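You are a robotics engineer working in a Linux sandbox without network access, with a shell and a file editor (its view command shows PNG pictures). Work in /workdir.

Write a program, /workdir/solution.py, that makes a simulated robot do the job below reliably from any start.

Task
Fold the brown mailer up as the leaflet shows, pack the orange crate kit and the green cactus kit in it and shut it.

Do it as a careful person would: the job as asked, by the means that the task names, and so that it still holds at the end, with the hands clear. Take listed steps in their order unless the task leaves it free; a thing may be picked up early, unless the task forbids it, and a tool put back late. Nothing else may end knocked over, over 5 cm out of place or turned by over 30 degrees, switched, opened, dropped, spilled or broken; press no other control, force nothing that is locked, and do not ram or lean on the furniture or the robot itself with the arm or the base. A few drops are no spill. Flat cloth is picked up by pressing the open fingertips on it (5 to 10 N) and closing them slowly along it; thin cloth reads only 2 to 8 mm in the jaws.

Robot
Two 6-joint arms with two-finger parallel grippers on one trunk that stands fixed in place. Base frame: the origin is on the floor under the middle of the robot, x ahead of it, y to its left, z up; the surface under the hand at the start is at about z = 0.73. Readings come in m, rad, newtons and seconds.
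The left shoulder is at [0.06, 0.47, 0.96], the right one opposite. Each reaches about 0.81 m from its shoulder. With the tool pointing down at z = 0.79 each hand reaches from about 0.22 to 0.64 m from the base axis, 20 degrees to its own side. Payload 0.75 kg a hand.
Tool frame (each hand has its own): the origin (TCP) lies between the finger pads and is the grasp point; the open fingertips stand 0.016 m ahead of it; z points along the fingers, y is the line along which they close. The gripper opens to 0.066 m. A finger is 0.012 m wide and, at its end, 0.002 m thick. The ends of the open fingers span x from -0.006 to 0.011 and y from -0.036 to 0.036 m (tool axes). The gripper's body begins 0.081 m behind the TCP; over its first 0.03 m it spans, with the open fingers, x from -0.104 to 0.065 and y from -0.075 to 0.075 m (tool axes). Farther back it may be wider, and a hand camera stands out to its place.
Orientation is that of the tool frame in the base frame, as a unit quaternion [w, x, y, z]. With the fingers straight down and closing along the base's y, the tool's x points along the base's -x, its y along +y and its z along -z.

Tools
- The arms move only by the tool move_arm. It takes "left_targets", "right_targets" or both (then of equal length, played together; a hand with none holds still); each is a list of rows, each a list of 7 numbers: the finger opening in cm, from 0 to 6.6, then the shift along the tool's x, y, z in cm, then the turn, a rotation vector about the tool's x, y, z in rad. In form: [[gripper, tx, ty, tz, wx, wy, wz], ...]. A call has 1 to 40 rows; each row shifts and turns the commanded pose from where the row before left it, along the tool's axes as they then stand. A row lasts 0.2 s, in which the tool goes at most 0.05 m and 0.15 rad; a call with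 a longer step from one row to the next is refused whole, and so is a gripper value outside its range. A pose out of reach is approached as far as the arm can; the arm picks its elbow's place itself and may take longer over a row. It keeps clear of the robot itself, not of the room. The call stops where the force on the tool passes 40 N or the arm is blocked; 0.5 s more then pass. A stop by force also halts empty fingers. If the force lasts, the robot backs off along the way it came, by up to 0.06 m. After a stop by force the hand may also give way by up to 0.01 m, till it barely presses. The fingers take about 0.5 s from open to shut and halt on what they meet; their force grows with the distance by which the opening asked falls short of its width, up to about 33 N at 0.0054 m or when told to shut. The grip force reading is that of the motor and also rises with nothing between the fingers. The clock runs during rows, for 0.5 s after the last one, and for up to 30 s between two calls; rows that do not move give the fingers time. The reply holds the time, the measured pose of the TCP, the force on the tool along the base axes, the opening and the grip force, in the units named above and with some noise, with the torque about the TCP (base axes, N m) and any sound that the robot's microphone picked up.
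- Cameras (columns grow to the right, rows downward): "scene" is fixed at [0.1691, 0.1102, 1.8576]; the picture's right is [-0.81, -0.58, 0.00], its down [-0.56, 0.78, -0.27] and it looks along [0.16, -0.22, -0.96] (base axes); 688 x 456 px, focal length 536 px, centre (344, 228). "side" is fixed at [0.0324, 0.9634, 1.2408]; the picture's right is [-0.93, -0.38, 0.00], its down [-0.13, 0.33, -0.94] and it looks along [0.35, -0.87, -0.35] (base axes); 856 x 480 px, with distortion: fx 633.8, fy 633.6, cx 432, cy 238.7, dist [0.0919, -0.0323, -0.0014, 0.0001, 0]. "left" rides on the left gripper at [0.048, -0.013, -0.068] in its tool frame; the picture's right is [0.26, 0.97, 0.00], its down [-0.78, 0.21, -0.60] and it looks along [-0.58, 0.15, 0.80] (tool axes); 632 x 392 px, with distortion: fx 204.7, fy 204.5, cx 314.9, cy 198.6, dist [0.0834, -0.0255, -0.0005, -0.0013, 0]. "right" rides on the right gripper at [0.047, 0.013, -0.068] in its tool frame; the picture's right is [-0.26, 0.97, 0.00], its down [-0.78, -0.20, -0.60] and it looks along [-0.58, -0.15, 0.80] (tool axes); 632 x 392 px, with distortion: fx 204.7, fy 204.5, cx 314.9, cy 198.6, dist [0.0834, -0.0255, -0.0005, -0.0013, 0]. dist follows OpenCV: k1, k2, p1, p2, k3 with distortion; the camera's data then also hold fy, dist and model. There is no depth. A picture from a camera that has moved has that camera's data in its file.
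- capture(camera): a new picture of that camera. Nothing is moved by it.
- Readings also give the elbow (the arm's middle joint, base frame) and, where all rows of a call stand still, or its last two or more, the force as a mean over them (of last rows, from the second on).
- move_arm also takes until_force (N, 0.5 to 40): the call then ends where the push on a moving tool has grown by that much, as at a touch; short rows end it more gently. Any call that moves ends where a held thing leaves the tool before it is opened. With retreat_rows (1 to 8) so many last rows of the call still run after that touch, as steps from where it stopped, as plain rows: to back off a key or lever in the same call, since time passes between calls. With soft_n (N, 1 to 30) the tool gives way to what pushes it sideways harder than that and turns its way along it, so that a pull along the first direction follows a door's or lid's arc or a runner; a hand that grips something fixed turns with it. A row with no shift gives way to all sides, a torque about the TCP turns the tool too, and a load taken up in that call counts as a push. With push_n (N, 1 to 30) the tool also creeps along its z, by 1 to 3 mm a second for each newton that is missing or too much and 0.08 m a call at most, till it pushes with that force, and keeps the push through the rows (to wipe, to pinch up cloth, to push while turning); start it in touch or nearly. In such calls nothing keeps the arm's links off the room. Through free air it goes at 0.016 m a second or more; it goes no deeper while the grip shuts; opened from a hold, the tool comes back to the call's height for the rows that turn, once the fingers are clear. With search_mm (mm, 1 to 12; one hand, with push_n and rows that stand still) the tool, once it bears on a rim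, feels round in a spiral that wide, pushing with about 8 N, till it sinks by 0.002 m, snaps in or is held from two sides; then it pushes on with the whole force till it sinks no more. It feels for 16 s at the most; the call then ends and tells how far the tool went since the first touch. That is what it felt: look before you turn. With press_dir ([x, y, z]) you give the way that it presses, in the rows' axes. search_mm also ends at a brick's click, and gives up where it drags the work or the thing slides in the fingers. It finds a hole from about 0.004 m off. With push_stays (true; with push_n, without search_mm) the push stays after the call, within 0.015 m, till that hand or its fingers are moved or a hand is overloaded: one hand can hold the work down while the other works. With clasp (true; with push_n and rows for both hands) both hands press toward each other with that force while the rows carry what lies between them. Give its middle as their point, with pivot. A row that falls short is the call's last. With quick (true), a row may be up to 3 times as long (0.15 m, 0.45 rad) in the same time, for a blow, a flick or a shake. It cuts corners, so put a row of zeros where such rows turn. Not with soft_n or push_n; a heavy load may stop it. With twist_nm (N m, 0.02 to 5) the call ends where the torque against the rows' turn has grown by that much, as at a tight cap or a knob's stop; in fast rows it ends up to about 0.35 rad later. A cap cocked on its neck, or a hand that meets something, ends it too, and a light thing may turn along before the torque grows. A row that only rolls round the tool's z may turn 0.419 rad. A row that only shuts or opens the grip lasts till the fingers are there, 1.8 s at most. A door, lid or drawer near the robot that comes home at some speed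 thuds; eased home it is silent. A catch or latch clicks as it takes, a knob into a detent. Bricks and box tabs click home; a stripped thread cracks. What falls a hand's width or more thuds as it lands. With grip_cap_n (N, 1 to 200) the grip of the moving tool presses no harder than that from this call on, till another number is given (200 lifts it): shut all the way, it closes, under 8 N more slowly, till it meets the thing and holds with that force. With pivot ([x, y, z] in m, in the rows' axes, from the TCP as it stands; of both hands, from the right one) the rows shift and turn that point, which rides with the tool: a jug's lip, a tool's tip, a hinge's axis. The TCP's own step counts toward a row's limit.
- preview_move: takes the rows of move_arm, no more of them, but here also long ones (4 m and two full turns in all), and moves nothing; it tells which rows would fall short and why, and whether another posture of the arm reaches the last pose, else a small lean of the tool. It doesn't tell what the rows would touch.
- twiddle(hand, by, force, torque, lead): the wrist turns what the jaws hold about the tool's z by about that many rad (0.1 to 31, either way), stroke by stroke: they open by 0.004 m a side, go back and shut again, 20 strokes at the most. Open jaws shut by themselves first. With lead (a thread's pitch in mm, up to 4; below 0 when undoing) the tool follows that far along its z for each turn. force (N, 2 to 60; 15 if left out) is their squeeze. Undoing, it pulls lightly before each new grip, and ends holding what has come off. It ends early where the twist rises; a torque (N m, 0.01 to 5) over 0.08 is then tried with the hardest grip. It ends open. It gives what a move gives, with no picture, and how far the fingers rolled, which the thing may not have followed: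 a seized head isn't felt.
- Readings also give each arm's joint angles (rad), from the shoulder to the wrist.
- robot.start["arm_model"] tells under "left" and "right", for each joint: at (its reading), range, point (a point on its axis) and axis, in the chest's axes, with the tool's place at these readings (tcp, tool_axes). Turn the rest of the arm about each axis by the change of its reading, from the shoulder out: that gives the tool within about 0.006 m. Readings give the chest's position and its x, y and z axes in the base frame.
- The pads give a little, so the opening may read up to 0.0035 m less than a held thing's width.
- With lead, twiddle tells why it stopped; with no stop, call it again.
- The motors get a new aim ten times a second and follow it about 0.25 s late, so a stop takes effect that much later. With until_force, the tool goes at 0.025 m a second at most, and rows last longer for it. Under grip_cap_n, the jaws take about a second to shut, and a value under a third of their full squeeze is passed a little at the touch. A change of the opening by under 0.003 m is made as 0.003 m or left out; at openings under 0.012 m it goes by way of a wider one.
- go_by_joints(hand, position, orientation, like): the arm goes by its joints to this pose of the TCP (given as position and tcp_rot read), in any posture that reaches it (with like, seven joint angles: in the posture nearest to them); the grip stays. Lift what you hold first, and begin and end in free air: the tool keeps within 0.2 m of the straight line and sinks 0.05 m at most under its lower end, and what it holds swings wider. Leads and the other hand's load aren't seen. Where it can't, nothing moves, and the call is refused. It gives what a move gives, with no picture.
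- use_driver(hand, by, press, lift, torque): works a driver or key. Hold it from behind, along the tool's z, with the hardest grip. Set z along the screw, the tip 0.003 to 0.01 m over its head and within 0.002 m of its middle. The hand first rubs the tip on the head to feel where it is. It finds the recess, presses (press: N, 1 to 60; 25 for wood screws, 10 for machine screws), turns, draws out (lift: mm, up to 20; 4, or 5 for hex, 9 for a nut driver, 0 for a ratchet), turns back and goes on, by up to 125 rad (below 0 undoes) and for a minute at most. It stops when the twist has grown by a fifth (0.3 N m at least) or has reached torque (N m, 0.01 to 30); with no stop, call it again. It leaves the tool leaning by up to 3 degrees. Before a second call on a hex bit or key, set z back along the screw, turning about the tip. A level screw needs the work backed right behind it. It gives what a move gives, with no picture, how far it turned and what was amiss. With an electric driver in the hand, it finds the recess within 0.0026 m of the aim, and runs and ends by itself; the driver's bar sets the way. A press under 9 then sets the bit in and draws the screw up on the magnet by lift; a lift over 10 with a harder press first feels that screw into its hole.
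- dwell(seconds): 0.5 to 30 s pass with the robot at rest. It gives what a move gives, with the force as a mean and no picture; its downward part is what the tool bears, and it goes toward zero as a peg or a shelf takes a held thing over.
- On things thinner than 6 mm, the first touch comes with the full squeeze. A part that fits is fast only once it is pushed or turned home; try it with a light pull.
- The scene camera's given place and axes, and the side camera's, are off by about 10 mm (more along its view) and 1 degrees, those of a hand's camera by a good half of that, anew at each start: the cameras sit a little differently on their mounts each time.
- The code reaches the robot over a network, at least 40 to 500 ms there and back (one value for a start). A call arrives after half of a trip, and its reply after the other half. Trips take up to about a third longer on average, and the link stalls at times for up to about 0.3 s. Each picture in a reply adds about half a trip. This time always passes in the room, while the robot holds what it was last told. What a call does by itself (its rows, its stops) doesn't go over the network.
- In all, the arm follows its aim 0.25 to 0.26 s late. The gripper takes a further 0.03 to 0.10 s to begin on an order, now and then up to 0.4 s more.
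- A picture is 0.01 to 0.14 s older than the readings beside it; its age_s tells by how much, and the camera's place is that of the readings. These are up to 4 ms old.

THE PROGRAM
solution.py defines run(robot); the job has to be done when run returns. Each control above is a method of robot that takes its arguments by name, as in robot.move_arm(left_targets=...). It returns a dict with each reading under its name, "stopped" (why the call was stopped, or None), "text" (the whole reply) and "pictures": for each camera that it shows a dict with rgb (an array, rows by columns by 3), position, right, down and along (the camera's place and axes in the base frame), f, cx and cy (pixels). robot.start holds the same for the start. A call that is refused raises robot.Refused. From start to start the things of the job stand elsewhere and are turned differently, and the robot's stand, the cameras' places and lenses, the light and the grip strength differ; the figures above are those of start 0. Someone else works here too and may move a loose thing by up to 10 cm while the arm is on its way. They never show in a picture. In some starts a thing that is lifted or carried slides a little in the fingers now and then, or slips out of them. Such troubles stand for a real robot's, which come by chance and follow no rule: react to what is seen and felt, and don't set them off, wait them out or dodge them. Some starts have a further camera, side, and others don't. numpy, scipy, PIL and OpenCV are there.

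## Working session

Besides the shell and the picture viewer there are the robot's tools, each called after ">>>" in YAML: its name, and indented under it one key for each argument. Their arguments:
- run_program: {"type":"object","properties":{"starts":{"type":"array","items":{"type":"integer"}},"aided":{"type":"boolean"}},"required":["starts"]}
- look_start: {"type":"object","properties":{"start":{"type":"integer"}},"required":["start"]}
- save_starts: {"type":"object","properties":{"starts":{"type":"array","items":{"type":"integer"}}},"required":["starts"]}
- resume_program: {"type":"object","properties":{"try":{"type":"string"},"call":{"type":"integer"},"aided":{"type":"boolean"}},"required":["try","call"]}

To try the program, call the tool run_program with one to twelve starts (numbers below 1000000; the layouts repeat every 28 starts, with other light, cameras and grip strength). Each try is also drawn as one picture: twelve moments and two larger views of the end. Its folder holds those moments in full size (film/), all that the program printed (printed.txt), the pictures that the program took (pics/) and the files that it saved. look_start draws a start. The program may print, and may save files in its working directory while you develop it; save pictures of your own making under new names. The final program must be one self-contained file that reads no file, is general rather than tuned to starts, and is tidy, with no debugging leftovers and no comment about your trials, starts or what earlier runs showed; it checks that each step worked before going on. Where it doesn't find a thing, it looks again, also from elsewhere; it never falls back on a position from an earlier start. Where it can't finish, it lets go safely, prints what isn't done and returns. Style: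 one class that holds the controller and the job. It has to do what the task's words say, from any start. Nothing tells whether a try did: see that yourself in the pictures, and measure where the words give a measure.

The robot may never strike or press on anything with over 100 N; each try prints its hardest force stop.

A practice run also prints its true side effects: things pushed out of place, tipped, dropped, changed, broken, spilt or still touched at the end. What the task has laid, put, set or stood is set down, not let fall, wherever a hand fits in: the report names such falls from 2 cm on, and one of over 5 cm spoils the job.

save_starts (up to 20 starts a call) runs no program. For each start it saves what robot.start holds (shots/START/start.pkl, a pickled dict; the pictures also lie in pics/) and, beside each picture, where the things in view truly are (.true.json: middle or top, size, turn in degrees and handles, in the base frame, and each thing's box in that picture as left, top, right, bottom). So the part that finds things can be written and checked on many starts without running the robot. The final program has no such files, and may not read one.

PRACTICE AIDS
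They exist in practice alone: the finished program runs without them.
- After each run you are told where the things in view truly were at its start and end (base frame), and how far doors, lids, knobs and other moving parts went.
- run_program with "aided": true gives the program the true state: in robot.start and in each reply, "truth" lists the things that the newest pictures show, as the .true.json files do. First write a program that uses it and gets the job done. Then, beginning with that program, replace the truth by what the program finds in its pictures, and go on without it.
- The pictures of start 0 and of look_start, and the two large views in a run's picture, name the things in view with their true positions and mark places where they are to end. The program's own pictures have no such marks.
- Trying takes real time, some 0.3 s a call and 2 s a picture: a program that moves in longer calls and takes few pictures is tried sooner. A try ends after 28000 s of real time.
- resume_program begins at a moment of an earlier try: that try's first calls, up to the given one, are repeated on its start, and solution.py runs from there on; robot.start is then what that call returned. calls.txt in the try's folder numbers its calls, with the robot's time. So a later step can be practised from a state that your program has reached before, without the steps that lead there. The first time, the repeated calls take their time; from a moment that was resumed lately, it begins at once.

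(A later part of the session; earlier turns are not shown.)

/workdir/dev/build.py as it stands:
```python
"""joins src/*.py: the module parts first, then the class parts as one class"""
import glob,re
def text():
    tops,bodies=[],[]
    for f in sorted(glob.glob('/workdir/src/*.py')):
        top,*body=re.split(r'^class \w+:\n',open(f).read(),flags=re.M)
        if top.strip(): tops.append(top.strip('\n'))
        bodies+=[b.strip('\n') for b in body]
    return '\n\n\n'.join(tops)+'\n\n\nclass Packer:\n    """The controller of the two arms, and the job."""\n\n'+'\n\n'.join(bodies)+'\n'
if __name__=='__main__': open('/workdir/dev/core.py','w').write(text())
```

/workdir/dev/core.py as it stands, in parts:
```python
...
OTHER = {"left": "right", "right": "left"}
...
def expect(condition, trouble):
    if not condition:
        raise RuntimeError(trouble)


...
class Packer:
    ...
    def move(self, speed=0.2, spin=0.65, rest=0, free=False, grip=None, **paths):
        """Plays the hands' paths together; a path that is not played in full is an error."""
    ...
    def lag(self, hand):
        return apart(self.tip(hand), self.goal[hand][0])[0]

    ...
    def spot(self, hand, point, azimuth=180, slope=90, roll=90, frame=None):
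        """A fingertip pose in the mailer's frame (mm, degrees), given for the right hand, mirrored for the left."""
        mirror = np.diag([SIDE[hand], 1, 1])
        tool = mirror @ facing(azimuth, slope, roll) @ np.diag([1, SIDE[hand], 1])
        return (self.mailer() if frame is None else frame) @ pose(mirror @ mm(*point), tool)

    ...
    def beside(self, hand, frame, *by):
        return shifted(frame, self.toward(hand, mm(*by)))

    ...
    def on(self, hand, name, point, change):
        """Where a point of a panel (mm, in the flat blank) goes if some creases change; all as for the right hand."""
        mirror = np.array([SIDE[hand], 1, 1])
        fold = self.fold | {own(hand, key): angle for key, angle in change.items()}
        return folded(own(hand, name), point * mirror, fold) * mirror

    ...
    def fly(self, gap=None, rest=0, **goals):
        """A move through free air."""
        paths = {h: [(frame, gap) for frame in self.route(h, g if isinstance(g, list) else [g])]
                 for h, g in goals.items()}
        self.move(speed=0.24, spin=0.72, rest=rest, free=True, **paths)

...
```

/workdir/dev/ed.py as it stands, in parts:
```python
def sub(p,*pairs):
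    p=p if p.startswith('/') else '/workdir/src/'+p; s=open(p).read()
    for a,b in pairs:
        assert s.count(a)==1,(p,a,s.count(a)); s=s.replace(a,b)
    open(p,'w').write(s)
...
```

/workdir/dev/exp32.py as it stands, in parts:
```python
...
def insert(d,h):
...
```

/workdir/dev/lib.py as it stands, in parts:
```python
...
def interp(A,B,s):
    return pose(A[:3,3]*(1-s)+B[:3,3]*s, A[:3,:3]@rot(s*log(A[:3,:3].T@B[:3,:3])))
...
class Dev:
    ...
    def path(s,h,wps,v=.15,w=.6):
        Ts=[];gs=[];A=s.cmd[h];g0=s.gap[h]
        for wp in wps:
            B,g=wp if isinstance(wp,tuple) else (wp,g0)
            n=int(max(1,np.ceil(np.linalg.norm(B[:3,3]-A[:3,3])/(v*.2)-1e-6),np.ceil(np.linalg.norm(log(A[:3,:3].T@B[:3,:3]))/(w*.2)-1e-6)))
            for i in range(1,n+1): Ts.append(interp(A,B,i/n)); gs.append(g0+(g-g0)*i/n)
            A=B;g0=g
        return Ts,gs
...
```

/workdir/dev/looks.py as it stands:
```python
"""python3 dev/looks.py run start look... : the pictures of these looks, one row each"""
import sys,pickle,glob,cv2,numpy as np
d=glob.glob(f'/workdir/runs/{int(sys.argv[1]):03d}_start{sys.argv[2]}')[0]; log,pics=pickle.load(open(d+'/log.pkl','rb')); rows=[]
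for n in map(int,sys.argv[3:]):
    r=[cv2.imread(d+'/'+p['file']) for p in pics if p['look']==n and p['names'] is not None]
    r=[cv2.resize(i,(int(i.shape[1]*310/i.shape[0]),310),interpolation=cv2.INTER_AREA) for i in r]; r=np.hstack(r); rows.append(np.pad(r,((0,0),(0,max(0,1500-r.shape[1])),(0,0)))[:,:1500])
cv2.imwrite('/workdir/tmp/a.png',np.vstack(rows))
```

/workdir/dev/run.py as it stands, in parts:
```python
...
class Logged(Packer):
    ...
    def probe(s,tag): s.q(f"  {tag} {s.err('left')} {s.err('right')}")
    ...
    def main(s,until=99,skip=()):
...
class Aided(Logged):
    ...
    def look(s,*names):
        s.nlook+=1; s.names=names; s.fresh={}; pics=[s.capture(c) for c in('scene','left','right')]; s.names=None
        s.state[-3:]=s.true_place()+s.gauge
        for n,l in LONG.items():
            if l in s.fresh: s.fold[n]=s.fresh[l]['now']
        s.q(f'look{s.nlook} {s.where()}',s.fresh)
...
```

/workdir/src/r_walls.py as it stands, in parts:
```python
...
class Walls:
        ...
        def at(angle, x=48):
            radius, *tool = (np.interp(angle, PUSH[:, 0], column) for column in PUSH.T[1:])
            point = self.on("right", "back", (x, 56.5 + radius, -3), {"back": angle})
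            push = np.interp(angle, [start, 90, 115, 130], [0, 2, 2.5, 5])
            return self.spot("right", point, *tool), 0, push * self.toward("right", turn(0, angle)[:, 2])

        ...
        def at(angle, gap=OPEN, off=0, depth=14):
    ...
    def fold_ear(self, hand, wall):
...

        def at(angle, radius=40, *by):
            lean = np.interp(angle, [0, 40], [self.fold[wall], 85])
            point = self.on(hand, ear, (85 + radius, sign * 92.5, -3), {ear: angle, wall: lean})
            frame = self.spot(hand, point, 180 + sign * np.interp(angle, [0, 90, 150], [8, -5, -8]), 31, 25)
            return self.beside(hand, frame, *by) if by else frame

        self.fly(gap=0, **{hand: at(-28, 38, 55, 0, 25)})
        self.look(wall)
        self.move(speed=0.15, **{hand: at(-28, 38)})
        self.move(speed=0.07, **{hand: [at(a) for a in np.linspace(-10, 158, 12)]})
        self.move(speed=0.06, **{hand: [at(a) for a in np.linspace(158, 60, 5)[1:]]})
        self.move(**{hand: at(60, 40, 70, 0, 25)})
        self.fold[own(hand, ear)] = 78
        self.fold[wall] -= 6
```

```bash
cd /workdir && cat runs/084_start133/log.txt | cut -c1-200 | tail -19; python3 dev/looks.py 84 133 27 29 31
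```

```text
233 371s   97 q=[ 0.5  0.7  2.   1.8  0.9 -2.2] le-16,30,2 g25.8 re10,3,-4 g0.0 | 431,-17,-87 F=99 B=59 L=-7 lfe=-6 rfe=22 rbe=73
237 374s look32 fold_ears:1112 | 448,-1,-74 F=98 B=59 L=-7 lfe=-6 rfe=24 rbe=73
237 374s   127 q=[ 0.4  0.8  1.7  1.4  1.  -2. ] le-17,51,2 g25.5 re22,5,-5 g0.0 | 448,-1,-74 F=98 B=59 L=-7 lfe=-6 rfe=24 rbe=73
241 378s look33 fold_ears:1112 | 459,13,-64 F=98 B=59 L=-7 lfe=-6 rfe=25 rbe=73
241 378s   158 q=[ 0.4  1.   1.4  1.2  1.2 -1.8] le-11,66,2 g25.5 re35,8,-3 g0.0 | 459,13,-64 F=98 B=59 L=-7 lfe=-6 rfe=25 rbe=73
Traceback (most recent call last):
  File "/workdir/dev/run.py", line 61, in main
    s.attempt(what,*step); s.save()
    ~~~~~~~~~^^^^^^^^^^^^
  File "/workdir/dev/core.py", line 1393, in attempt
    if step(*arguments):
       ~~~~^^^^^^^^^^^^
  File "/workdir/dev/core.py", line 1112, in fold_ears
    self.fold_ear(hand, wall)
    ~~~~~~~~~~~~~^^^^^^^^^^^^
  File "solution.py", line 17, in fold_ear
    raise ValueError
ValueError
```

View /workdir/tmp/a.png

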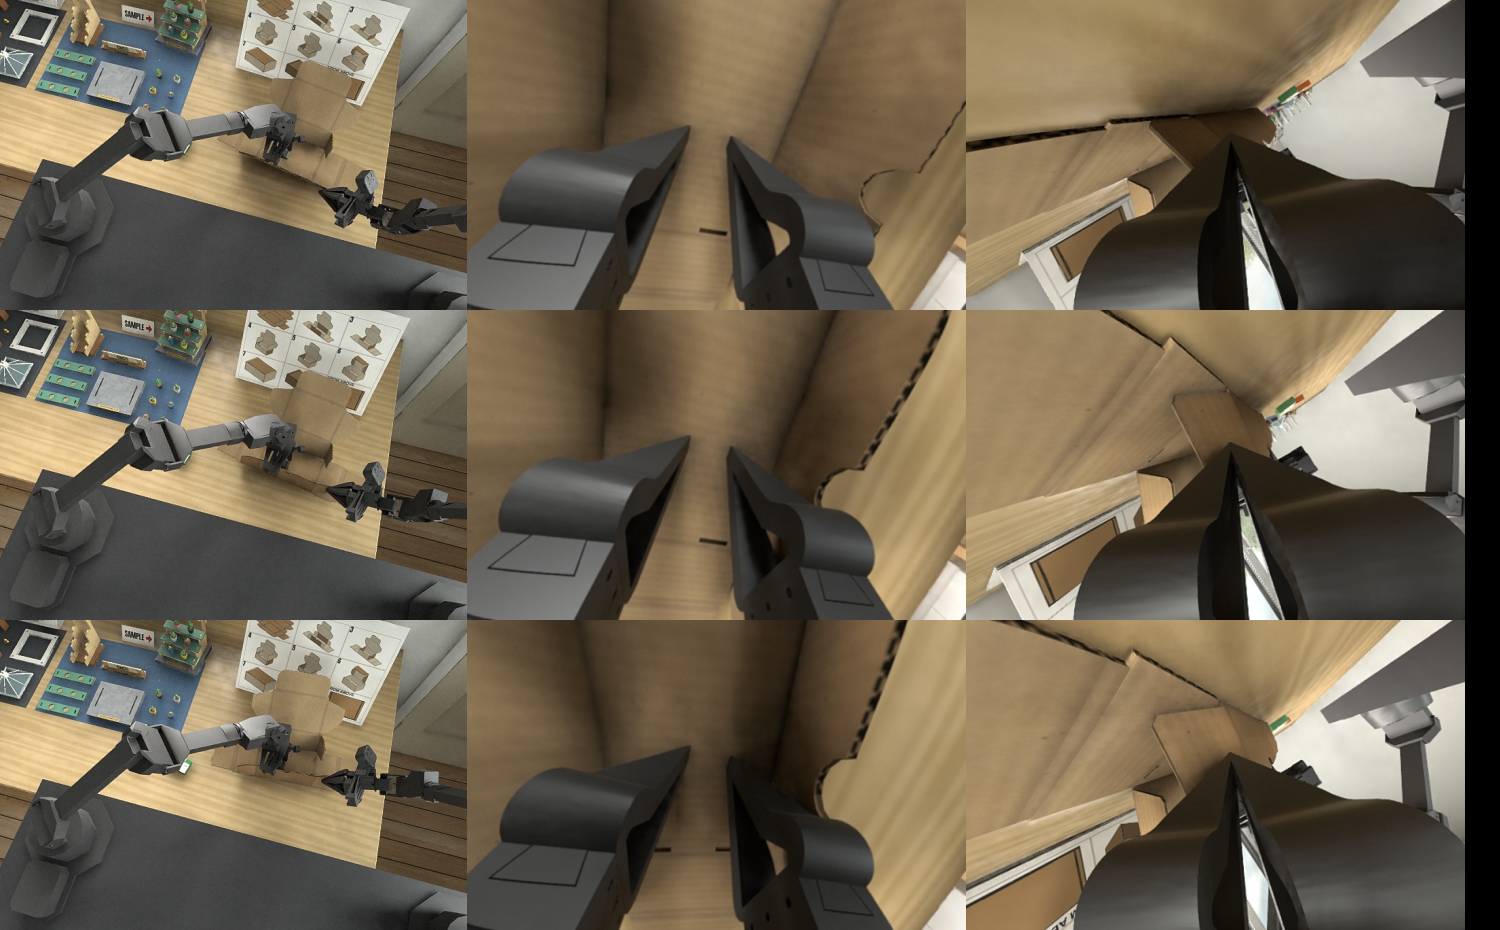

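```bash
cd /workdir && cat runs/084_start133/log.txt | cut -c1-200 | grep -v look | tail -22 | head -9; grep -n "def ear\|def fold_ear\|def ears" dev/*.py
```

```text
== 9 fold the right ears (call 183, 308s, real 1s cpu 1s)
217 358s   in le-0,3,2 g26.2 re-5,3,5 g0.0 | 402,-38,-100 F=75 B=58 L=-8 lfe=-6 rbe=73
221 361s   5 q=[ 0.6  0.6  2.4  2.5  0.9 -2.6] le-0,3,2 g26.2 re-5,2,3 g0.0 | 402,-38,-100 F=87 B=58 L=-8 lfe=-6 rfe=9 rbe=73
225 364s   36 q=[ 0.5  0.6  2.3  2.2  0.9 -2.5] le-0,3,2 g26.2 re-4,-6,2 g0.0 | 402,-38,-100 F=98 B=58 L=-8 lfe=-6 rfe=21 rbe=73
229 368s   66 q=[ 0.5  0.6  2.2  2.   0.9 -2.4] le-7,12,2 g26.2 re3,-3,-0 g0.0 | 413,-32,-96 F=99 B=58 L=-8 lfe=-6 rfe=22 rbe=73
233 371s   97 q=[ 0.5  0.7  2.   1.8  0.9 -2.2] le-16,30,2 g25.8 re10,3,-4 g0.0 | 431,-17,-87 F=99 B=59 L=-7 lfe=-6 rfe=22 rbe=73
237 374s   127 q=[ 0.4  0.8  1.7  1.4  1.  -2. ] le-17,51,2 g25.5 re22,5,-5 g0.0 | 448,-1,-74 F=98 B=59 L=-7 lfe=-6 rfe=24 rbe=73
241 378s   158 q=[ 0.4  1.   1.4  1.2  1.2 -1.8] le-11,66,2 g25.5 re35,8,-3 g0.0 | 459,13,-64 F=98 B=59 L=-7 lfe=-6 rfe=25 rbe=73
Traceback (most recent call last):
dev/core.py:1101:    def fold_ears(self, hand):
dev/core.py:1118:    def fold_ear(self, hand, wall):
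dev/exp15.py:49:def ears2(d,h,holder=(5,-10,180,72,180),top=158):
dev/exp3.py:48:def ear(d,h,name,holder,top=172):
dev/exp3.py:60:def ears(d):
dev/exp5.py:71:def ear(d,h,name,holder):
dev/exp5.py:83:def ears(d):
dev/exp6.py:56:def ear(d,h,name):
dev/exp6.py:64:def ears(d,h,holder):
dev/exp9.py:2:def ear2(d,h,name,top=140):
dev/exp9.py:10:def ears2(d,h,holder=(5,-10,180,72,180)):
```

```bash
cd /workdir && sed -n 49,62p dev/exp15.py | cut -c1-330; sed -n 2,9p dev/exp9.py | cut -c1-330; sed -n 56,63p dev/exp6.py | cut -c1-330
```

```text
def ears2(d,h,holder=(5,-10,180,72,180),top=158):
    o=HANDS[h=='left']; d.sync(); d.readfold('back','lid','front')
    d.fly(**{h:[d.spot(h,(160,0,110),180,60,60),d.spot(h,(190,30,85),180,31,25)],o:[d.spot(o,(150,0,120),180,60,90),d.spot(o,(holder[0]+20,holder[1],120),*holder[2:])]})
    hold2(d,o,d.spot(o,(*holder[:2],3),*holder[2:]),gap=.026)
    exp9.ear2(d,h,'back ear',top); exp9.ear2(d,h,'front ear',top); d.lift(o,by=95); d.pic(h); d.pic(o); d.mark(h+'ears')
def hold_walls(d,o):
    d.fly(gap=.04,**{o:[d.spot(o,(70,-40,140),180,85,150),d.spot(o,(90,-40,140),180,90,0),pinchpose(d,o,(85,-20,115))]})
    rise(d,o,'front',86); rise(d,o,'back',80); clamp(d,o)
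def ear2(d,h,name,top=140):
    s=1 if name=='back ear' else -1; d.sync(); wall=name.split()[0]; d.readfold(wall); b=d.fold[wall]
    def at(a,r=40,out=0,z=0):
        p=d.on(h,name,(85+r,s*(56.5+36),-3),{name:a,wall:np.interp(a,[0,40],[b,85])})
        return shifted(d.spot(h,p,180+s*np.interp(a,[0,90,150],[8,-5,-8]),31,25),d.toward(h,mm(out,0,z)))
    d.fly(gap=0,**{h:[at(-28,38,55,25),at(-28,38)]}); d.fold[own(h,name)]=-90
    steps(d,[at(a) for a in np.linspace(-10,top,12)],6,hand=h)
    d.move(speed=.06,**{h:[at(a) for a in np.linspace(top,60,5)[1:]]}); d.move(**{h:at(60,40,70,25)}); d.fold[own(h,name)]=75; d.q('done'); need(d,own(h,name),50)
def ear(d,h,name):
    s=1 if name=='back ear' else -1; d.sync(); top=P['eartop']
    def at(a,r=40,out=0,z=0):
        p=d.on(h,name,(85+r,s*(56.5+36),-3),{name:a})
        return shifted(d.spot(h,p,180+s*np.interp(a,[0,90,150],[8,-5,-8]),26,25),d.toward(h,mm(out,0,z)))
    d.fly(gap=0,**{h:[at(-28,38,55,25),at(-28,38)]}); d.fold[own(h,name)]=-90
    steps(d,[at(a) for a in np.linspace(-10,top,12)],6,hand=h); d.dwell(2); d.q('top')
    d.move(speed=.12,**{h:[at(a) for a in np.linspace(top,72,5)[1:]]+[at(72,40,70,25)]}); d.fold[own(h,name)]=88; d.q('done'); d.pic(h); need(d,own(h,name),70)
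```

```bash
cd /workdir && cat dev/ed.py && python3 - <<'E'
import sys; sys.path.insert(0,'dev')
from ed import *
sub('src/r_walls.py',('''        def at(angle, radius=40, *by):
            lean = np.interp(angle, [0, 40], [self.fold[wall], 85])
            point = self.on(hand, ear, (85 + radius, sign * 92.5, -3), {ear: angle, wall: lean})
            frame = self.spot(hand, point, 180 + sign * np.interp(angle, [0, 90, 150], [8, -5, -8]), 31, 25)
            return self.beside(hand, frame, *by) if by else frame

        self.fly(gap=0, **{hand: at(-28, 38, 55, 0, 25)})
        self.look(wall)
        self.move(speed=0.15, **{hand: at(-28, 38)})
        self.move(speed=0.07, **{hand: [at(a) for a in np.linspace(-10, 158, 12)]})
        self.move(speed=0.06, **{hand: [at(a) for a in np.linspace(158, 60, 5)[1:]]})
        self.move(**{hand: at(60, 40, 70, 0, 25)})
''','''        def at(angle, *by):
            lean = np.interp(angle, [0, 40], [self.fold[wall], 83])
            point = self.on(hand, ear, (128, sign * 79, -3), {ear: angle, wall: lean})
            point[2] = 22
            frame = self.spot(hand, point, 180 + sign * np.interp(angle, [0, 90, 150], [8, -5, -8]), 35, 25)
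            return self.beside(hand, frame, *by) if by else frame

        self.fly(gap=0, **{hand: at(-25, 45, 0, 30)})
        self.look(wall)
        self.move(speed=0.15, **{hand: at(-25)})
        for part in np.array_split(np.linspace(-10, 158, 12), 4):
            self.move(speed=0.07, **{hand: [at(a) for a in part]})
            self.probe("ear")
            expect(self.lag(hand) < 0.02 and self.lag(OTHER[hand]) < 0.015, f"the {ear} is stuck")
        self.move(speed=0.06, **{hand: [at(a) for a in np.linspace(158, 60, 5)[1:]]})
        self.move(**{hand: at(60, 70, 0, 35)})
'''))
E
python3 dev/build.py; cat dev/DRY; dev/DRY 21 9 10 2>&1 | tail -20
cat > solution.py <<'E'
import sys; sys.path.insert(0,'/workdir/dev')
from run import *
def run(robot):
    Aided(robot).main()
E
```

```text
def sub(p,*pairs):
    p=p if p.startswith('/') else '/workdir/src/'+p; s=open(p).read()
    for a,b in pairs:
        assert s.count(a)==1,(p,a,s.count(a)); s=s.replace(a,b)
    open(p,'w').write(s)
def cut(p,a,b,new):
    p=p if p.startswith('/') else '/workdir/src/'+p; s=open(p).read(); i=s.index(a); j=s.index(b,i+1) if b else len(s)
    open(p,'w').write(s[:i]+new+s[j:])
#!/bin/bash
python3 /workdir/dev/build.py; python3 /workdir/dev/dry.py "$@" 2>&1 | sed -E 's/ [lr].f[+-]\/[a-z]+=[-0-9]+//g' | awk '(NF>4) || /Error|Stop|pulled/' | cut -c1-170
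1 fold_ears:1104>hold_floor:1092 l 18 HANDS 4 cmd 1000 
2 hold_floor:1094>hold:698 l 2 HANDS 16 cmd 1000 
4 slide:18>slide:712 l 7 HANDS 11 cmd 1000 
6 fold_ears:1112>fold_ear:1127 r 3 r.cam/table=-0
7 fold_ears:1112>fold_ear:1129 r 3 r.rail/table=-11 r.cam/table=-25
8 fold_ears:1112>fold_ear:1130 r 18 r.rail/table=-0 r.cam/table=-15 r.cam/ri=5
11 fold_ears:1112>fold_ear:1127 r 4 r.rail/plate=3 r.cam/table=-0
12 fold_ears:1112>fold_ear:1129 r 3 r.rail/table=-11 r.rail/plate=4 r.cam/table=-25 r.rail/ri=2
13 fold_ears:1112>fold_ear:1130 r 18 r.rail/table=-0 r.rail/plate=6 r.cam/table=-15
== 21: 9 fold the right ears 41s
23 fold_ears:1112>fold_ear:1127 l 3 l.cam/table=-4
24 fold_ears:1112>fold_ear:1129 l 3 l.rail/table=-14 l.cam/table=-29
25 fold_ears:1112>fold_ear:1130 l 18 l.rail/table=-4 l.cam/table=-19 l.cam/li=5
28 fold_ears:1112>fold_ear:1127 l 4 l.cam/table=-4
29 fold_ears:1112>fold_ear:1129 l 3 l.rail/table=-14 l.cam/table=-29 l.rail/li=1
30 fold_ears:1112>fold_ear:1130 l 18 l.rail/table=-4 l.cam/table=-19
== 21: 10 fold the left ears 37sTraceback (most recent call last):
  File "<stdin>", line 3, in <module>
  File "/workdir/dev/ed.py", line 2, in sub
    p=p if p.startswith('/') else '/workdir/src/'+p; s=open(p).read()
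                                                       ~~~~^^^
FileNotFoundError: [Errno 2] No such file or directory: '/workdir/src/src/r_walls.py'
```

```bash
cd /workdir && python3 - <<'E'
import sys; sys.path.insert(0,'dev')
from ed import *
sub('r_walls.py',('''        def at(angle, radius=40, *by):
            lean = np.interp(angle, [0, 40], [self.fold[wall], 85])
            point = self.on(hand, ear, (85 + radius, sign * 92.5, -3), {ear: angle, wall: lean})
            frame = self.spot(hand, point, 180 + sign * np.interp(angle, [0, 90, 150], [8, -5, -8]), 31, 25)
            return self.beside(hand, frame, *by) if by else frame

        self.fly(gap=0, **{hand: at(-28, 38, 55, 0, 25)})
        self.look(wall)
        self.move(speed=0.15, **{hand: at(-28, 38)})
        self.move(speed=0.07, **{hand: [at(a) for a in np.linspace(-10, 158, 12)]})
        self.move(speed=0.06, **{hand: [at(a) for a in np.linspace(158, 60, 5)[1:]]})
        self.move(**{hand: at(60, 40, 70, 0, 25)})
''','''        def at(angle, *by):
            lean = np.interp(angle, [0, 40], [self.fold[wall], 83])
            point = self.on(hand, ear, (128, sign * 79, -3), {ear: angle, wall: lean})
            point[2] = 22
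            frame = self.spot(hand, point, 180 + sign * np.interp(angle, [0, 90, 150], [8, -5, -8]), 35, 25)
            return self.beside(hand, frame, *by) if by else frame

        self.fly(gap=0, **{hand: at(-25, 45, 0, 30)})
        self.look(wall)
        self.move(speed=0.15, **{hand: at(-25)})
        for part in np.array_split(np.linspace(-10, 158, 12), 4):
            self.move(speed=0.07, **{hand: [at(a) for a in part]})
            self.probe("ear")
            expect(self.lag(hand) < 0.02 and self.lag(OTHER[hand]) < 0.015, f"the {ear} is stuck")
        self.move(speed=0.06, **{hand: [at(a) for a in np.linspace(158, 60, 5)[1:]]})
        self.move(**{hand: at(60, 70, 0, 35)})
'''))
E
dev/DRY 21 5 10 2>&1 | grep -A30 "== 21: 8"; cat dev/dry.py | head -50 | cut -c1-220
```

```text
== 21: 8 fold the front wall 21s
78 fold_ears:1112>fold_ear:1132 r 3 r.cam/rfe=-0
79 fold_ears:1112>fold_ear:1135 r 8 r.cam/rfe=3
== 21: 9 fold the right ears 52s
101 fold_ears:1112>fold_ear:1132 l 3 l.cam/lfe=0
102 fold_ears:1112>fold_ear:1135 l 8 l.cam/lfe=6
== 21: 10 fold the left ears 38s
"""dry run of the whole job: python3 dev/dry.py start first last"""
import sys,os,json,glob; sys.path.insert(0,'/workdir/dev')
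from geo import *
import traceback
class D(Dry,Packer):
    def grip(s,h,g,cap=200):
        s.goal[h]=(s.goal[h][0],g,s.goal[h][2]); s.heard+='click' if s.clicky else ''
        s.readings[h+'_finger_gap']=g if g else s.width if cap<50 else .002; return s.readings[h+'_finger_gap']
    clicky=False
    def tamp(s,h): s.clicky=True; Packer.tamp(s,h); s.clicky=False
    def look(s,*n): pass
    def lag(s,h): return 0
    def locate_kit(s,n): s.width=KITS[n][1]; return s.kits[n]
    def find_kit(s,n,h,near): return near
    def packed(s,n): return True
    def pull_near(s,n,k):
        Packer.pull_near(s,n,k); s.kits[n]=pose([*s.goal[s.last][0][:2,3],TABLE],k[:3,:3]); print('   pulled',n)
    def slide(s,h,by): s.last=h; return Packer.slide(s,h,by)
    def calibrate(s):
        for v in VIEWS: s.fly(gap=OPEN,**{h:s.spot(h,*v,WORK) for h in HANDS})
        return True
    def find_mailer(s): s.step_aside(*HANDS); return True
    def withdraw(s): raise SystemExit('withdraw')
    def probe(s,t):
        if 'mishap' in t: print(t)
for n in map(int,sys.argv[1].split(',')):
    d=D(R0(n)); d.verbose=bool(os.environ.get('V'))
    T={t['name']:t for f in glob.glob(f'/workdir/shots/{n}/pics/*.true.json') for t in json.load(open(f))['things']}
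    m=T['brown mailer']; d.begin(*m['centre'][:2],m['yaw'])
    for k in KITS:
        t=next(t for a,t in T.items() if a.startswith(k)); d.kits[k]=pose([*t['centre'][:2],TABLE],turn(2,t['yaw']-90))
    for i,(what,*step) in enumerate(d.steps()):
        if int(sys.argv[2])<=i<=int(sys.argv[3]):
            r=d.rows; d.attempt(what,*step); print(f'== {n}: {i} {what} {(d.rows-r)*.2:.0f}s')
    if os.environ.get('SHOW'): d.show(*map(int,os.environ['SHOW'].split(',')))
```

>>> resume_program:
  try: "083_start133"
  call: 182
  aided: true

```text
start 133: the program ran to its end; ended at 779 s after 301 calls; force stops 1, the hardest at 40 N; side effects: none; picture: runs/085_start133/film.png
truly, at the start (base frame, m): brown mailer middle [0.297, -0.045, 0.731], turned -93.0 degrees; orange crate kit middle [0.491, 0.193, 0.738], turned -96.0 degrees; brown mailer inside top [0.301, -0.046, 0.733], turned -93.0 degrees; green cactus kit middle [0.346, 0.296, 0.739], turned -103.0 degrees; brown mailer left inner wall middle [0.308, 0.143, 0.731], turned to 0.0 degrees (shut 90.0, open 0.0); brown mailer left wall top middle [0.306, 0.109, 0.731], turned to 0.0 degrees (shut 90.0, open 0.0); brown mailer left outer wall middle [0.304, 0.074, 0.731], turned to -0.0 degrees (shut 90.0, open 0.0); pink-potted cactus middle [0.43, 0.365, 0.753], turned -81.0 degrees; brown mailer left back ear middle [0.39, 0.059, 0.731], turned to 0.0 degrees (shut 90.0, open 0.0); blue-potted cactus middle [0.49, 0.365, 0.745], turned -63.0 degrees; brown mailer left lid wing middle [0.477, 0.044, 0.731], turned to 0.0 degrees (shut 90.0, open 0.0); brown mailer left front ear middle [0.217, 0.07, 0.731], turned to -0.0 degrees (shut 90.0, open 0.0); red-potted cactus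 middle [0.43, 0.425, 0.745], turned -90.0 degrees; brown mailer front wall middle [0.209, -0.04, 0.731], turned to 0.0 degrees (shut 90.0, open 0.0); white-potted cactus middle [0.55, 0.365, 0.749], turned -45.0 degrees; brown mailer right outer wall middle [0.29, -0.165, 0.731], turned to -0.0 degrees (shut 90.0, open 0.0)
truly, at the end (base frame, m): brown mailer middle [0.401, -0.024, 0.731], turned -97.0 degrees; orange crate kit middle [0.345, 0.414, 0.738], turned 45.0 degrees; brown mailer inside top [0.405, -0.024, 0.733], turned -97.0 degrees; green cactus kit middle [0.346, 0.296, 0.739], turned -103.0 degrees; brown mailer right inner wall middle [0.386, -0.14, 0.795], turned to 73.5 degrees (shut 90.0, open 0.0); brown mailer right wall top middle [0.384, -0.163, 0.772], turned to 30.1 degrees (shut 90.0, open 0.0); brown mailer left lid wing middle [0.512, 0.063, 0.842], turned to 0.2 degrees (shut 90.0, open 0.0); brown mailer right lid wing middle [0.488, -0.136, 0.841], turned to -5.3 degrees (shut 90.0, open 0.0); brown mailer left inner wall middle [0.425, 0.164, 0.733], turned to 0.7 degrees (shut 90.0, open 0.0); brown mailer right front ear middle [0.351, -0.111, 0.766], turned to 71.3 degrees (shut 90.0, open 0.0); brown mailer right outer wall middle [0.387, -0.136, 0.75], turned to 36.5 degrees (shut 90.0, open 0.0); brown mailer left wall top middle [0.421, 0.13, 0.732], turned to 0.6 degrees (shut 90.0, open 0.0); brown mailer left front ear middle [0.375, 0.071, 0.766], turned to 77.4 degrees (shut 90.0, open 0.0); brown mailer left back ear middle [0.454, 0.06, 0.768], turned to 79.3 degrees (shut 90.0, open 0.0); brown mailer right back ear middle [0.432, -0.118, 0.768], turned to 78.8 degrees (shut 90.0, open 0.0); brown mailer left outer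 wall middle [0.417, 0.095, 0.732], turned to 0.5 degrees (shut 90.0, open 0.0)
truly, parts that move: brown mailer left inner wall turns from 90 (shut) to 0 (open) degrees: 0 at the start, -0.1 to 0.8 on the way, 0.7 at the end; brown mailer left wall top turns from 90 (shut) to 0 (open) degrees: 0 at the start, -0.1 to 1.2 on the way, 0.6 at the end; brown mailer left outer wall turns from 90 (shut) to 0 (open) degrees: -0 at the start, -0 to 4.9 on the way, 0.5 at the end; brown mailer left back ear turns from 90 (shut) to 0 (open) degrees: 0 at the start, -1.1 to 153.8 on the way, 79.3 at the end; brown mailer left lid wing turns from 90 (shut) to 0 (open) degrees: 0 at the start, 0 to 0.3 on the way, 0.2 at the end; brown mailer left front ear turns from 90 (shut) to 0 (open) degrees: -0 at the start, -5.6 to 150.5 on the way, 77.4 at the end; brown mailer front wall turns from 90 (shut) to 0 (open) degrees: 0 at the start, 0 to 92.4 on the way, 79.3 at the end; brown mailer right outer wall turns from 90 (shut) to 0 (open) degrees: -0 at the start, -0 to 90.8 on the way, 36.5 at the end
```

```bash
cd /workdir && cat runs/085_start133/log.txt | sed -E 's/ l[a-z]?e-?[0-9]+,-?[0-9]+,-?[0-9]+ g[0-9.]+//; s/fold_side>//' | cut -c1-170 | grep -v "  ear" | head -64
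```

```text
resumed /workdir/runs/083_start133/ck_09_306.7.pkl 306.7
== 9 fold the right ears (call 183, 308s, real 1s cpu 0s)
188 314s look23 hold_floor>hold:699 | 402,-38,-100 F=74 B=70 L=-7 lfe=-6 rw=51 rfe=-6
194 322s look24 fold_ears>crease:764 | 402,-38,-100 F=74 B=70 L=-7 lfe=-6 rw=51 rfe=-6
205 343s look25 fold_ears>fold_ear:1129 | 402,-38,-100 F=74 B=71 lfe=-6 rw=-3 rfe=-6
216 358s look26 fold_ears>fold_ear:1129 | 402,-38,-100 F=74 B=63 L=-8 lfe=-6 rfe=-6 rbe=79
229 379s look27 fold_ears:1115 | 403,-38,-100 lfe=-6 rw=-3 rfe=75 rbe=79
== 10 fold the left ears (call 230, 382s, real 123s cpu 1s)
235 388s look28 hold_floor>hold:699 | 403,-38,-100 F=73 B=63 L=-8 lfe=-6 rw=-3 rfe=75 rbe=79
240 394s look29 hold_floor>drag:721 | 369,-41,-99 F=73 B=63 L=-8 lfe=-6 rfe=75 rbe=78
245 400s look30 fold_ears>fold_ear:1129 | 369,-41,-99 F=73 B=63 lfe=-6 rfe=75 rbe=78
256 414s look31 fold_ears>fold_ear:1129 | 369,-41,-99 F=73 B=64 L=-8 lfe=-6 lbe=79 rfe=75 rbe=78
269 436s look32 fold_ears:1115 | 370,-40,-100 lfe=78 lbe=79 rw=-3 rfe=75 rbe=78
== 11 fold the right side wall (call 270, 439s, real 221s cpu 2s)
276 446s look33 hold_floor>hold:699 | 370,-40,-100 F=73 B=64 L=-8 lfe=78 lbe=79 rw=-3 rfe=75 rbe=78
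281 452s look34 hold_floor>drag:721 | 405,-18,-99 F=73 B=64 L=-7 lfe=77 lbe=79 rfe=75 rbe=78
285 455s look35 raise_side>pry:744 | 405,-18,-99 F=73 B=64 L=-7 lfe=77 lbe=79 rfe=75 rbe=78
296 474s look36 raise_side:1161 | 407,-15,-98 F=73 B=64 L=-7 lfe=77 lbe=78 ro=35 rt=4 ri=16 rfe=75 rbe=79
302 488s look37 roll_side>pull_upright:1176 | 407,-17,-97 F=73 B=64 L=-7 lfe=77 lbe=78 ro=34 rt=4 ri=16
312 502s look38 roll_side>pull_upright:1176 | 406,-17,-98 F=81 B=64 L=-7 lfe=78 lbe=78 rt=4 ri=16
318 515s   up re-5,-4,3 g57.4 | 409,-16,-96 F=78 B=92 lfe=78 lbe=89 rw=-3 rfe=94 rbe=78
319 518s   in re-2,-2,-3 g36.5 | 409,-16,-96 F=79 B=92 lfe=78 lbe=89 rt=4 rw=-3 rfe=87 rbe=78
320 519s   in re0,1,-3 g14.8 | 409,-16,-96 F=78 B=92 lfe=78 lbe=89 rt=4 ri=16 rfe=84 rbe=78
323 523s   shut re0,-0,-6 g1.9 | 409,-16,-96 F=78 B=92 lfe=78 lbe=89 rt=4 ri=16 rfe=88 rbe=78
325 526s   opened re0,-1,-5 g24.7 | 409,-16,-96 F=78 B=92 lfe=78 lbe=88 rt=4 ri=16 rfe=76 rbe=78
328 530s   shut re1,-1,-5 g1.9 | 409,-16,-96 F=78 B=92 lfe=78 lbe=88 rt=4 ri=16 rfe=87 rbe=78
330 533s   opened re0,0,-4 g24.7 | 409,-16,-96 F=78 B=92 lfe=78 lbe=88 rt=4 ri=16 rfe=76 rbe=78
334 539s   tamp 4 re3,-0,-7 g0.0 | 409,-16,-96 B=92 lfe=77 lbe=88 rt=4 rw=-3 rfe=75 rbe=78
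335 540s   tamp 8 re8,-2,-12 g0.0 | 409,-16,-96 B=92 lfe=77 lbe=88 rt=4 ri=16 rw=-3 rfe=74 rbe=78
336 542s   tamp 14 re12,-3,-18 g0.0 | 409,-16,-96 B=92 lfe=77 lbe=88 rt=4 ri=16 rw=-3 rfe=63 rbe=78
337 544s   tamp 20 re17,-6,-23 g0.0 | 409,-16,-96 B=92 lfe=77 lbe=88 rt=4 ri=16 rw=-3 rfe=50 rbe=78
347 559s look39 roll_side:1209 | 408,-17,-96 lfe=77 lbe=79 ro=10 rt=4 ri=16 rw=-3 rfe=59 rbe=78
353 568s look40 hold_floor>hold:699 | 408,-17,-96 F=78 B=73 L=-7 lfe=77 lbe=79 rt=4 ri=16 rw=-3 rfe=59 rbe=78
358 573s look41 hold_floor>drag:721 | 378,-28,-97 F=78 B=70 lfe=77 lbe=79 ro=14 rt=3 ri=15 rw=-3 rfe=59 rbe=78
365 585s look42 raise_side:1161 | 378,-28,-97 F=71 B=69 L=-7 lfe=77 lbe=79 ro=37 rt=4 ri=16 rfe=75 rbe=79
371 599s look43 roll_side>pull_upright:1176 | 381,-27,-98 F=71 B=69 L=-7 lfe=77 lbe=79 ro=36 rt=4 ri=16
381 612s look44 roll_side>pull_upright:1176 | 377,-27,-99 F=81 B=68 L=-7 lfe=78 lbe=79 rt=4 ri=16
387 626s   up re-2,-1,1 g57.8 | 379,-25,-98 B=92 lfe=78 lbe=90 ro=90 ri=13 rw=-6 rfe=90 rbe=90
388 628s   in re-0,4,5 g38.4 | 379,-24,-98 B=92 lfe=78 lbe=90 ro=81 rt=6 ri=27 rw=-5 rfe=87 rbe=89
389 630s   in re-2,4,7 g33.1 | 380,-21,-99 B=92 lfe=78 lbe=91 ro=74 rt=8 ri=48 rw=-5 rfe=84 rbe=89
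392 633s   shut re-3,4,7 g33.1 | 380,-21,-99 B=92 lfe=78 lbe=91 ro=73 rt=8 ri=49 rw=-5 rfe=84 rbe=89
394 636s   opened re-3,4,8 g33.1 | 380,-21,-99 B=92 lfe=78 lbe=91 ro=73 rt=8 ri=49 rw=-5 rfe=84 rbe=89
397 640s   shut re-3,4,7 g33.1 | 380,-21,-99 B=92 lfe=78 lbe=91 ro=73 rt=8 ri=50 rw=-5 rfe=84 rbe=89
399 643s   opened re-3,4,7 g32.7 | 380,-21,-99 B=92 lfe=78 lbe=91 ro=72 rt=8 ri=50 rw=-5 rfe=84 rbe=89
   STOPPED roll_side>roll_over:1250 stopped in row 3 (right hand): the held thing left the tool; the commanded pose is now the
404 650s   tamp 4 re-5,4,21 g1.9 | 379,-21,-98 B=92 lfe=78 lbe=90 ro=91 rt=9 ri=-13 rw=-6 rfe=92 rbe=102
   STOPPED roll_over>tamp:1263 stopped in row 4 (right hand): the force on the tool passed its limit at 40 N (the reading
405 652s   mishap: stopped in row 4 (right hand): the force on the tool passed its limit at 40 N (the readings are from after the stop); the commanded pose is now the mea
414 664s look45  | 369,-14,-100 lfe=77 lbe=79 ro=48 rt=3 ri=3 rw=-5 rfe=75 rbe=79
420 673s look46 hold_floor>hold:699 | 369,-14,-100 F=75 B=70 L=-7 lfe=77 lbe=79 ro=48 rt=3 ri=3 rw=-5 rfe=75 rbe=79
425 679s look47 hold_floor>drag:721 | 401,-19,-99 F=75 B=68 L=-7 lfe=77 lbe=79 ro=46 rfe=75 rbe=78
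432 691s look48 raise_side:1161 | 401,-19,-99 F=73 B=68 L=-7 lfe=77 lbe=79 ro=50 rt=3 ri=3 rfe=75 rbe=79
438 704s look49 roll_side>pull_upright:1176 | 401,-19,-99 F=73 B=68 L=-7 lfe=77 lbe=79 ro=49 rt=3 ri=3
448 718s look50 roll_side>pull_upright:1176 | 401,-22,-99 F=81 B=67 L=-7 lfe=78 lbe=79 rt=3 ri=3
454 731s   up re-2,1,3 g56.6 | 402,-16,-100 B=92 lfe=78 lbe=92 ro=90 rt=33 ri=40 rw=-6 rfe=92 rbe=90
455 734s   in re-5,-1,2 g35.7 | 402,-16,-100 F=76 B=92 lfe=78 lbe=92 ro=90 rt=32 ri=106 rfe=92 rbe=90
456 736s   in re-10,-3,8 g18.2 | 402,-15,-100 F=77 B=92 lfe=78 lbe=92 ro=90 rt=39 ri=122 rfe=90 rbe=90
459 740s   shut re-9,-3,7 g11.0 | 402,-16,-99 F=79 B=91 lfe=78 lbe=92 ro=90 rt=49 ri=124 rfe=90 rbe=90
461 743s   opened re-9,-2,8 g25.5 | 402,-17,-99 F=80 B=91 lfe=78 lbe=91 ro=90 rt=40 ri=118 rfe=90 rbe=90
464 748s   shut re-5,-1,6 g8.4 | 402,-18,-98 F=80 B=91 lfe=78 lbe=90 ro=90 rt=56 ri=123 rfe=90 rbe=90
466 751s   opened re-5,-1,6 g25.5 | 402,-18,-98 F=81 B=91 lfe=78 lbe=90 ro=90 rt=48 ri=116 rfe=90 rbe=90
470 757s   tamp 4 re1,2,-3 g0.0 | 402,-23,-96 B=92 lfe=77 lbe=88 ro=33 rt=33 ri=89 rw=-5 rfe=75 rbe=87
471 759s   tamp 8 re2,2,-4 g0.0 | 402,-23,-96 B=92 lfe=77 lbe=88 ro=32 rt=33 ri=90 rw=-5 rfe=75 rbe=87
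472 761s   tamp 14 re5,2,-5 g0.0 | 402,-23,-96 B=92 lfe=77 lbe=88 ro=30 rt=33 ri=90 rw=-5 rfe=70 rbe=87
```

```bash
cd /workdir; grep -n "^def " dev/exp2[0-9].py dev/exp3[0-8].py | cut -c1-110
```

```text
dev/exp20.py:2:def tipkey(d,h,phi,t,i,s,F=(0,0)):
dev/exp20.py:5:def raise_side(d,h,holder):
dev/exp20.py:15:def crease(d,h,r=64):
dev/exp20.py:24:def curl(d,h):
dev/exp20.py:30:def roll2(d,h,rock=False):
dev/exp20.py:45:def side2(d):
dev/exp21.py:2:def tamp(d,h):
dev/exp22.py:3:def clear_off(d):
dev/exp22.py:6:def pack(d,h,kit,x,slope=72,roll=0,y=-10):
dev/exp22.py:16:def kit(d,n):
dev/exp22.py:18:def packing(d):
dev/exp22.py:21:def tuck(d,h,top=110,heading=190,up=-1):
dev/exp22.py:28:def wings(d,heading=242,top=100):
dev/exp22.py:38:def all1(d): packing(d); tuck(d,'right'); wings(d)
dev/exp23.py:2:def lower(d,top=103,lid=50):
dev/exp23.py:11:def insert(d,h='right',top=118,s=33):
dev/exp23.py:18:def shut(d,h='right'):
dev/exp23.py:23:def all2(d): lower(d); insert(d); shut(d)
dev/exp24.py:2:def wings(d,heading=238,top=135,pt=(116,182)):
dev/exp24.py:12:def lower(d,top=105,lid=50,dd=24):
dev/exp24.py:21:def all3(d): wings(d,242,126); lower(d)
dev/exp25.py:2:def wings(d,heading=242,last=254,lid=46,tilt=10,top=93):
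dev/exp26.py:2:def tuck(d,h,x=62,s=28,heading=170,tilt=8,top=113,up=-1):
dev/exp26.py:10:def press(d,h):
dev/exp27.py:2:def guard(d,*hs,lim=12):
dev/exp27.py:5:def wings(d,heading=257,lid=44,tilt=9,top=93,pt=(112,190)):
dev/exp27.py:15:def tuck(d,h,x=63,s=28,heading=162,top=113,up=-1):
dev/exp28.py:2:def flatten(d,h='right'):
dev/exp28.py:9:def tuck(d,h,x=63,s=28,heading=162,top=113,up=-1):
dev/exp28.py:22:def press(d,h):
dev/exp29.py:2:def wings(d,heading=258,lid=52,tilt=9,top=93,pt=(108,193)):
dev/exp30.py:2:def pretuck(d,h,lean=-24,top=88,x=12,roll=1):
dev/exp31.py:3:def pretuck(d,h,top=90,heading=190,up=-1,H=(22,-10,165,62,180)):
dev/exp31.py:12:def wings(d): exp29.wings(d,250,48,9,93,(114,187))
dev/exp31.py:13:def corner(d,h,beta,u,s,tau=15,gap=None,x=5,lift=0):
dev/exp31.py:19:def lidkey(d,h,beta,a,tau=15,gap=66,x=5,F=0):
dev/exp31.py:23:def rim(d,o,F=18):
dev/exp31.py:27:def insert(d,h):
dev/exp32.py:2:def wings(d,heading=254,lid=52,tilt=5,top=90,pt=(112,189),leave=32):
dev/exp32.py:14:def insert(d,h):
dev/exp32.py:23:def through(d,h):
dev/exp33.py:2:def vee(d,h,x,gap,clear=1,y=186,heading=208):
dev/exp33.py:5:def wingsE(d,heading=245,top=85,pt=(113,186),end=12):
dev/exp33.py:14:def squeeze(d,end=12):
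dev/exp33.py:25:def squeeze1(d,h,end=12):
dev/exp34.py:2:def vee2(d,h,x,n,gap,y=180,heading=208):
dev/exp34.py:5:def rim(d,o,F=16):
dev/exp34.py:9:def off(d,o):
dev/exp34.py:11:def wing(d,h):
dev/exp34.py:19:def tuckv(d,h):
dev/exp34.py:29:def cage(d,h):
dev/exp34.py:39:def shove(d,h):
dev/exp34.py:42:def all(d):
dev/exp34.py:45:def astride(d,h,m,tau,pitch=20,x=20): return d.spot(h,(x,*m),90,90-tau,-90)@pose(rotation=turn
dev/exp34.py:46:def corner(d,h,beta,u,s,tau=15,gap=None,lift=0):
dev/exp34.py:51:def lidkey(d,h,beta,a,tau=15,gap=66,F=0):
dev/exp34.py:53:def tuckv(d,h):
dev/exp34.py:63:def shove(d,h):
dev/exp34.py:66:def rest(d):
dev/exp35.py:2:def pack(d,h,kit,x,slope=77,roll=180,y=-3):
dev/exp35.py:12:def crease(d,h,name,pt,heading,up,top,back):
dev/exp35.py:17:def wing(d,h):
dev/exp35.py:24:def cage(d,h):
dev/exp35.py:32:def all(d):
dev/exp35.py:35:def close(d):
dev/exp36.py:2:def ckey(d,h,beta,u,tau,gap):
dev/exp36.py:5:def cage(d,h):
dev/exp37.py:2:def J(d,h): return f" q{wrap(d.planned[h]-d.joints[h])*1000} w{d.way[h]}"
dev/exp37.py:3:def rim(d,o,F=12):
dev/exp37.py:7:def tuckv(d,h):
dev/exp37.py:18:def cage(d,h):
dev/exp37.py:28:def close(d):
dev/exp38.py:2:def cage(d,h):
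dev/exp38.py:18:def go(d):
dev/exp38.py:20:def end(d):
```

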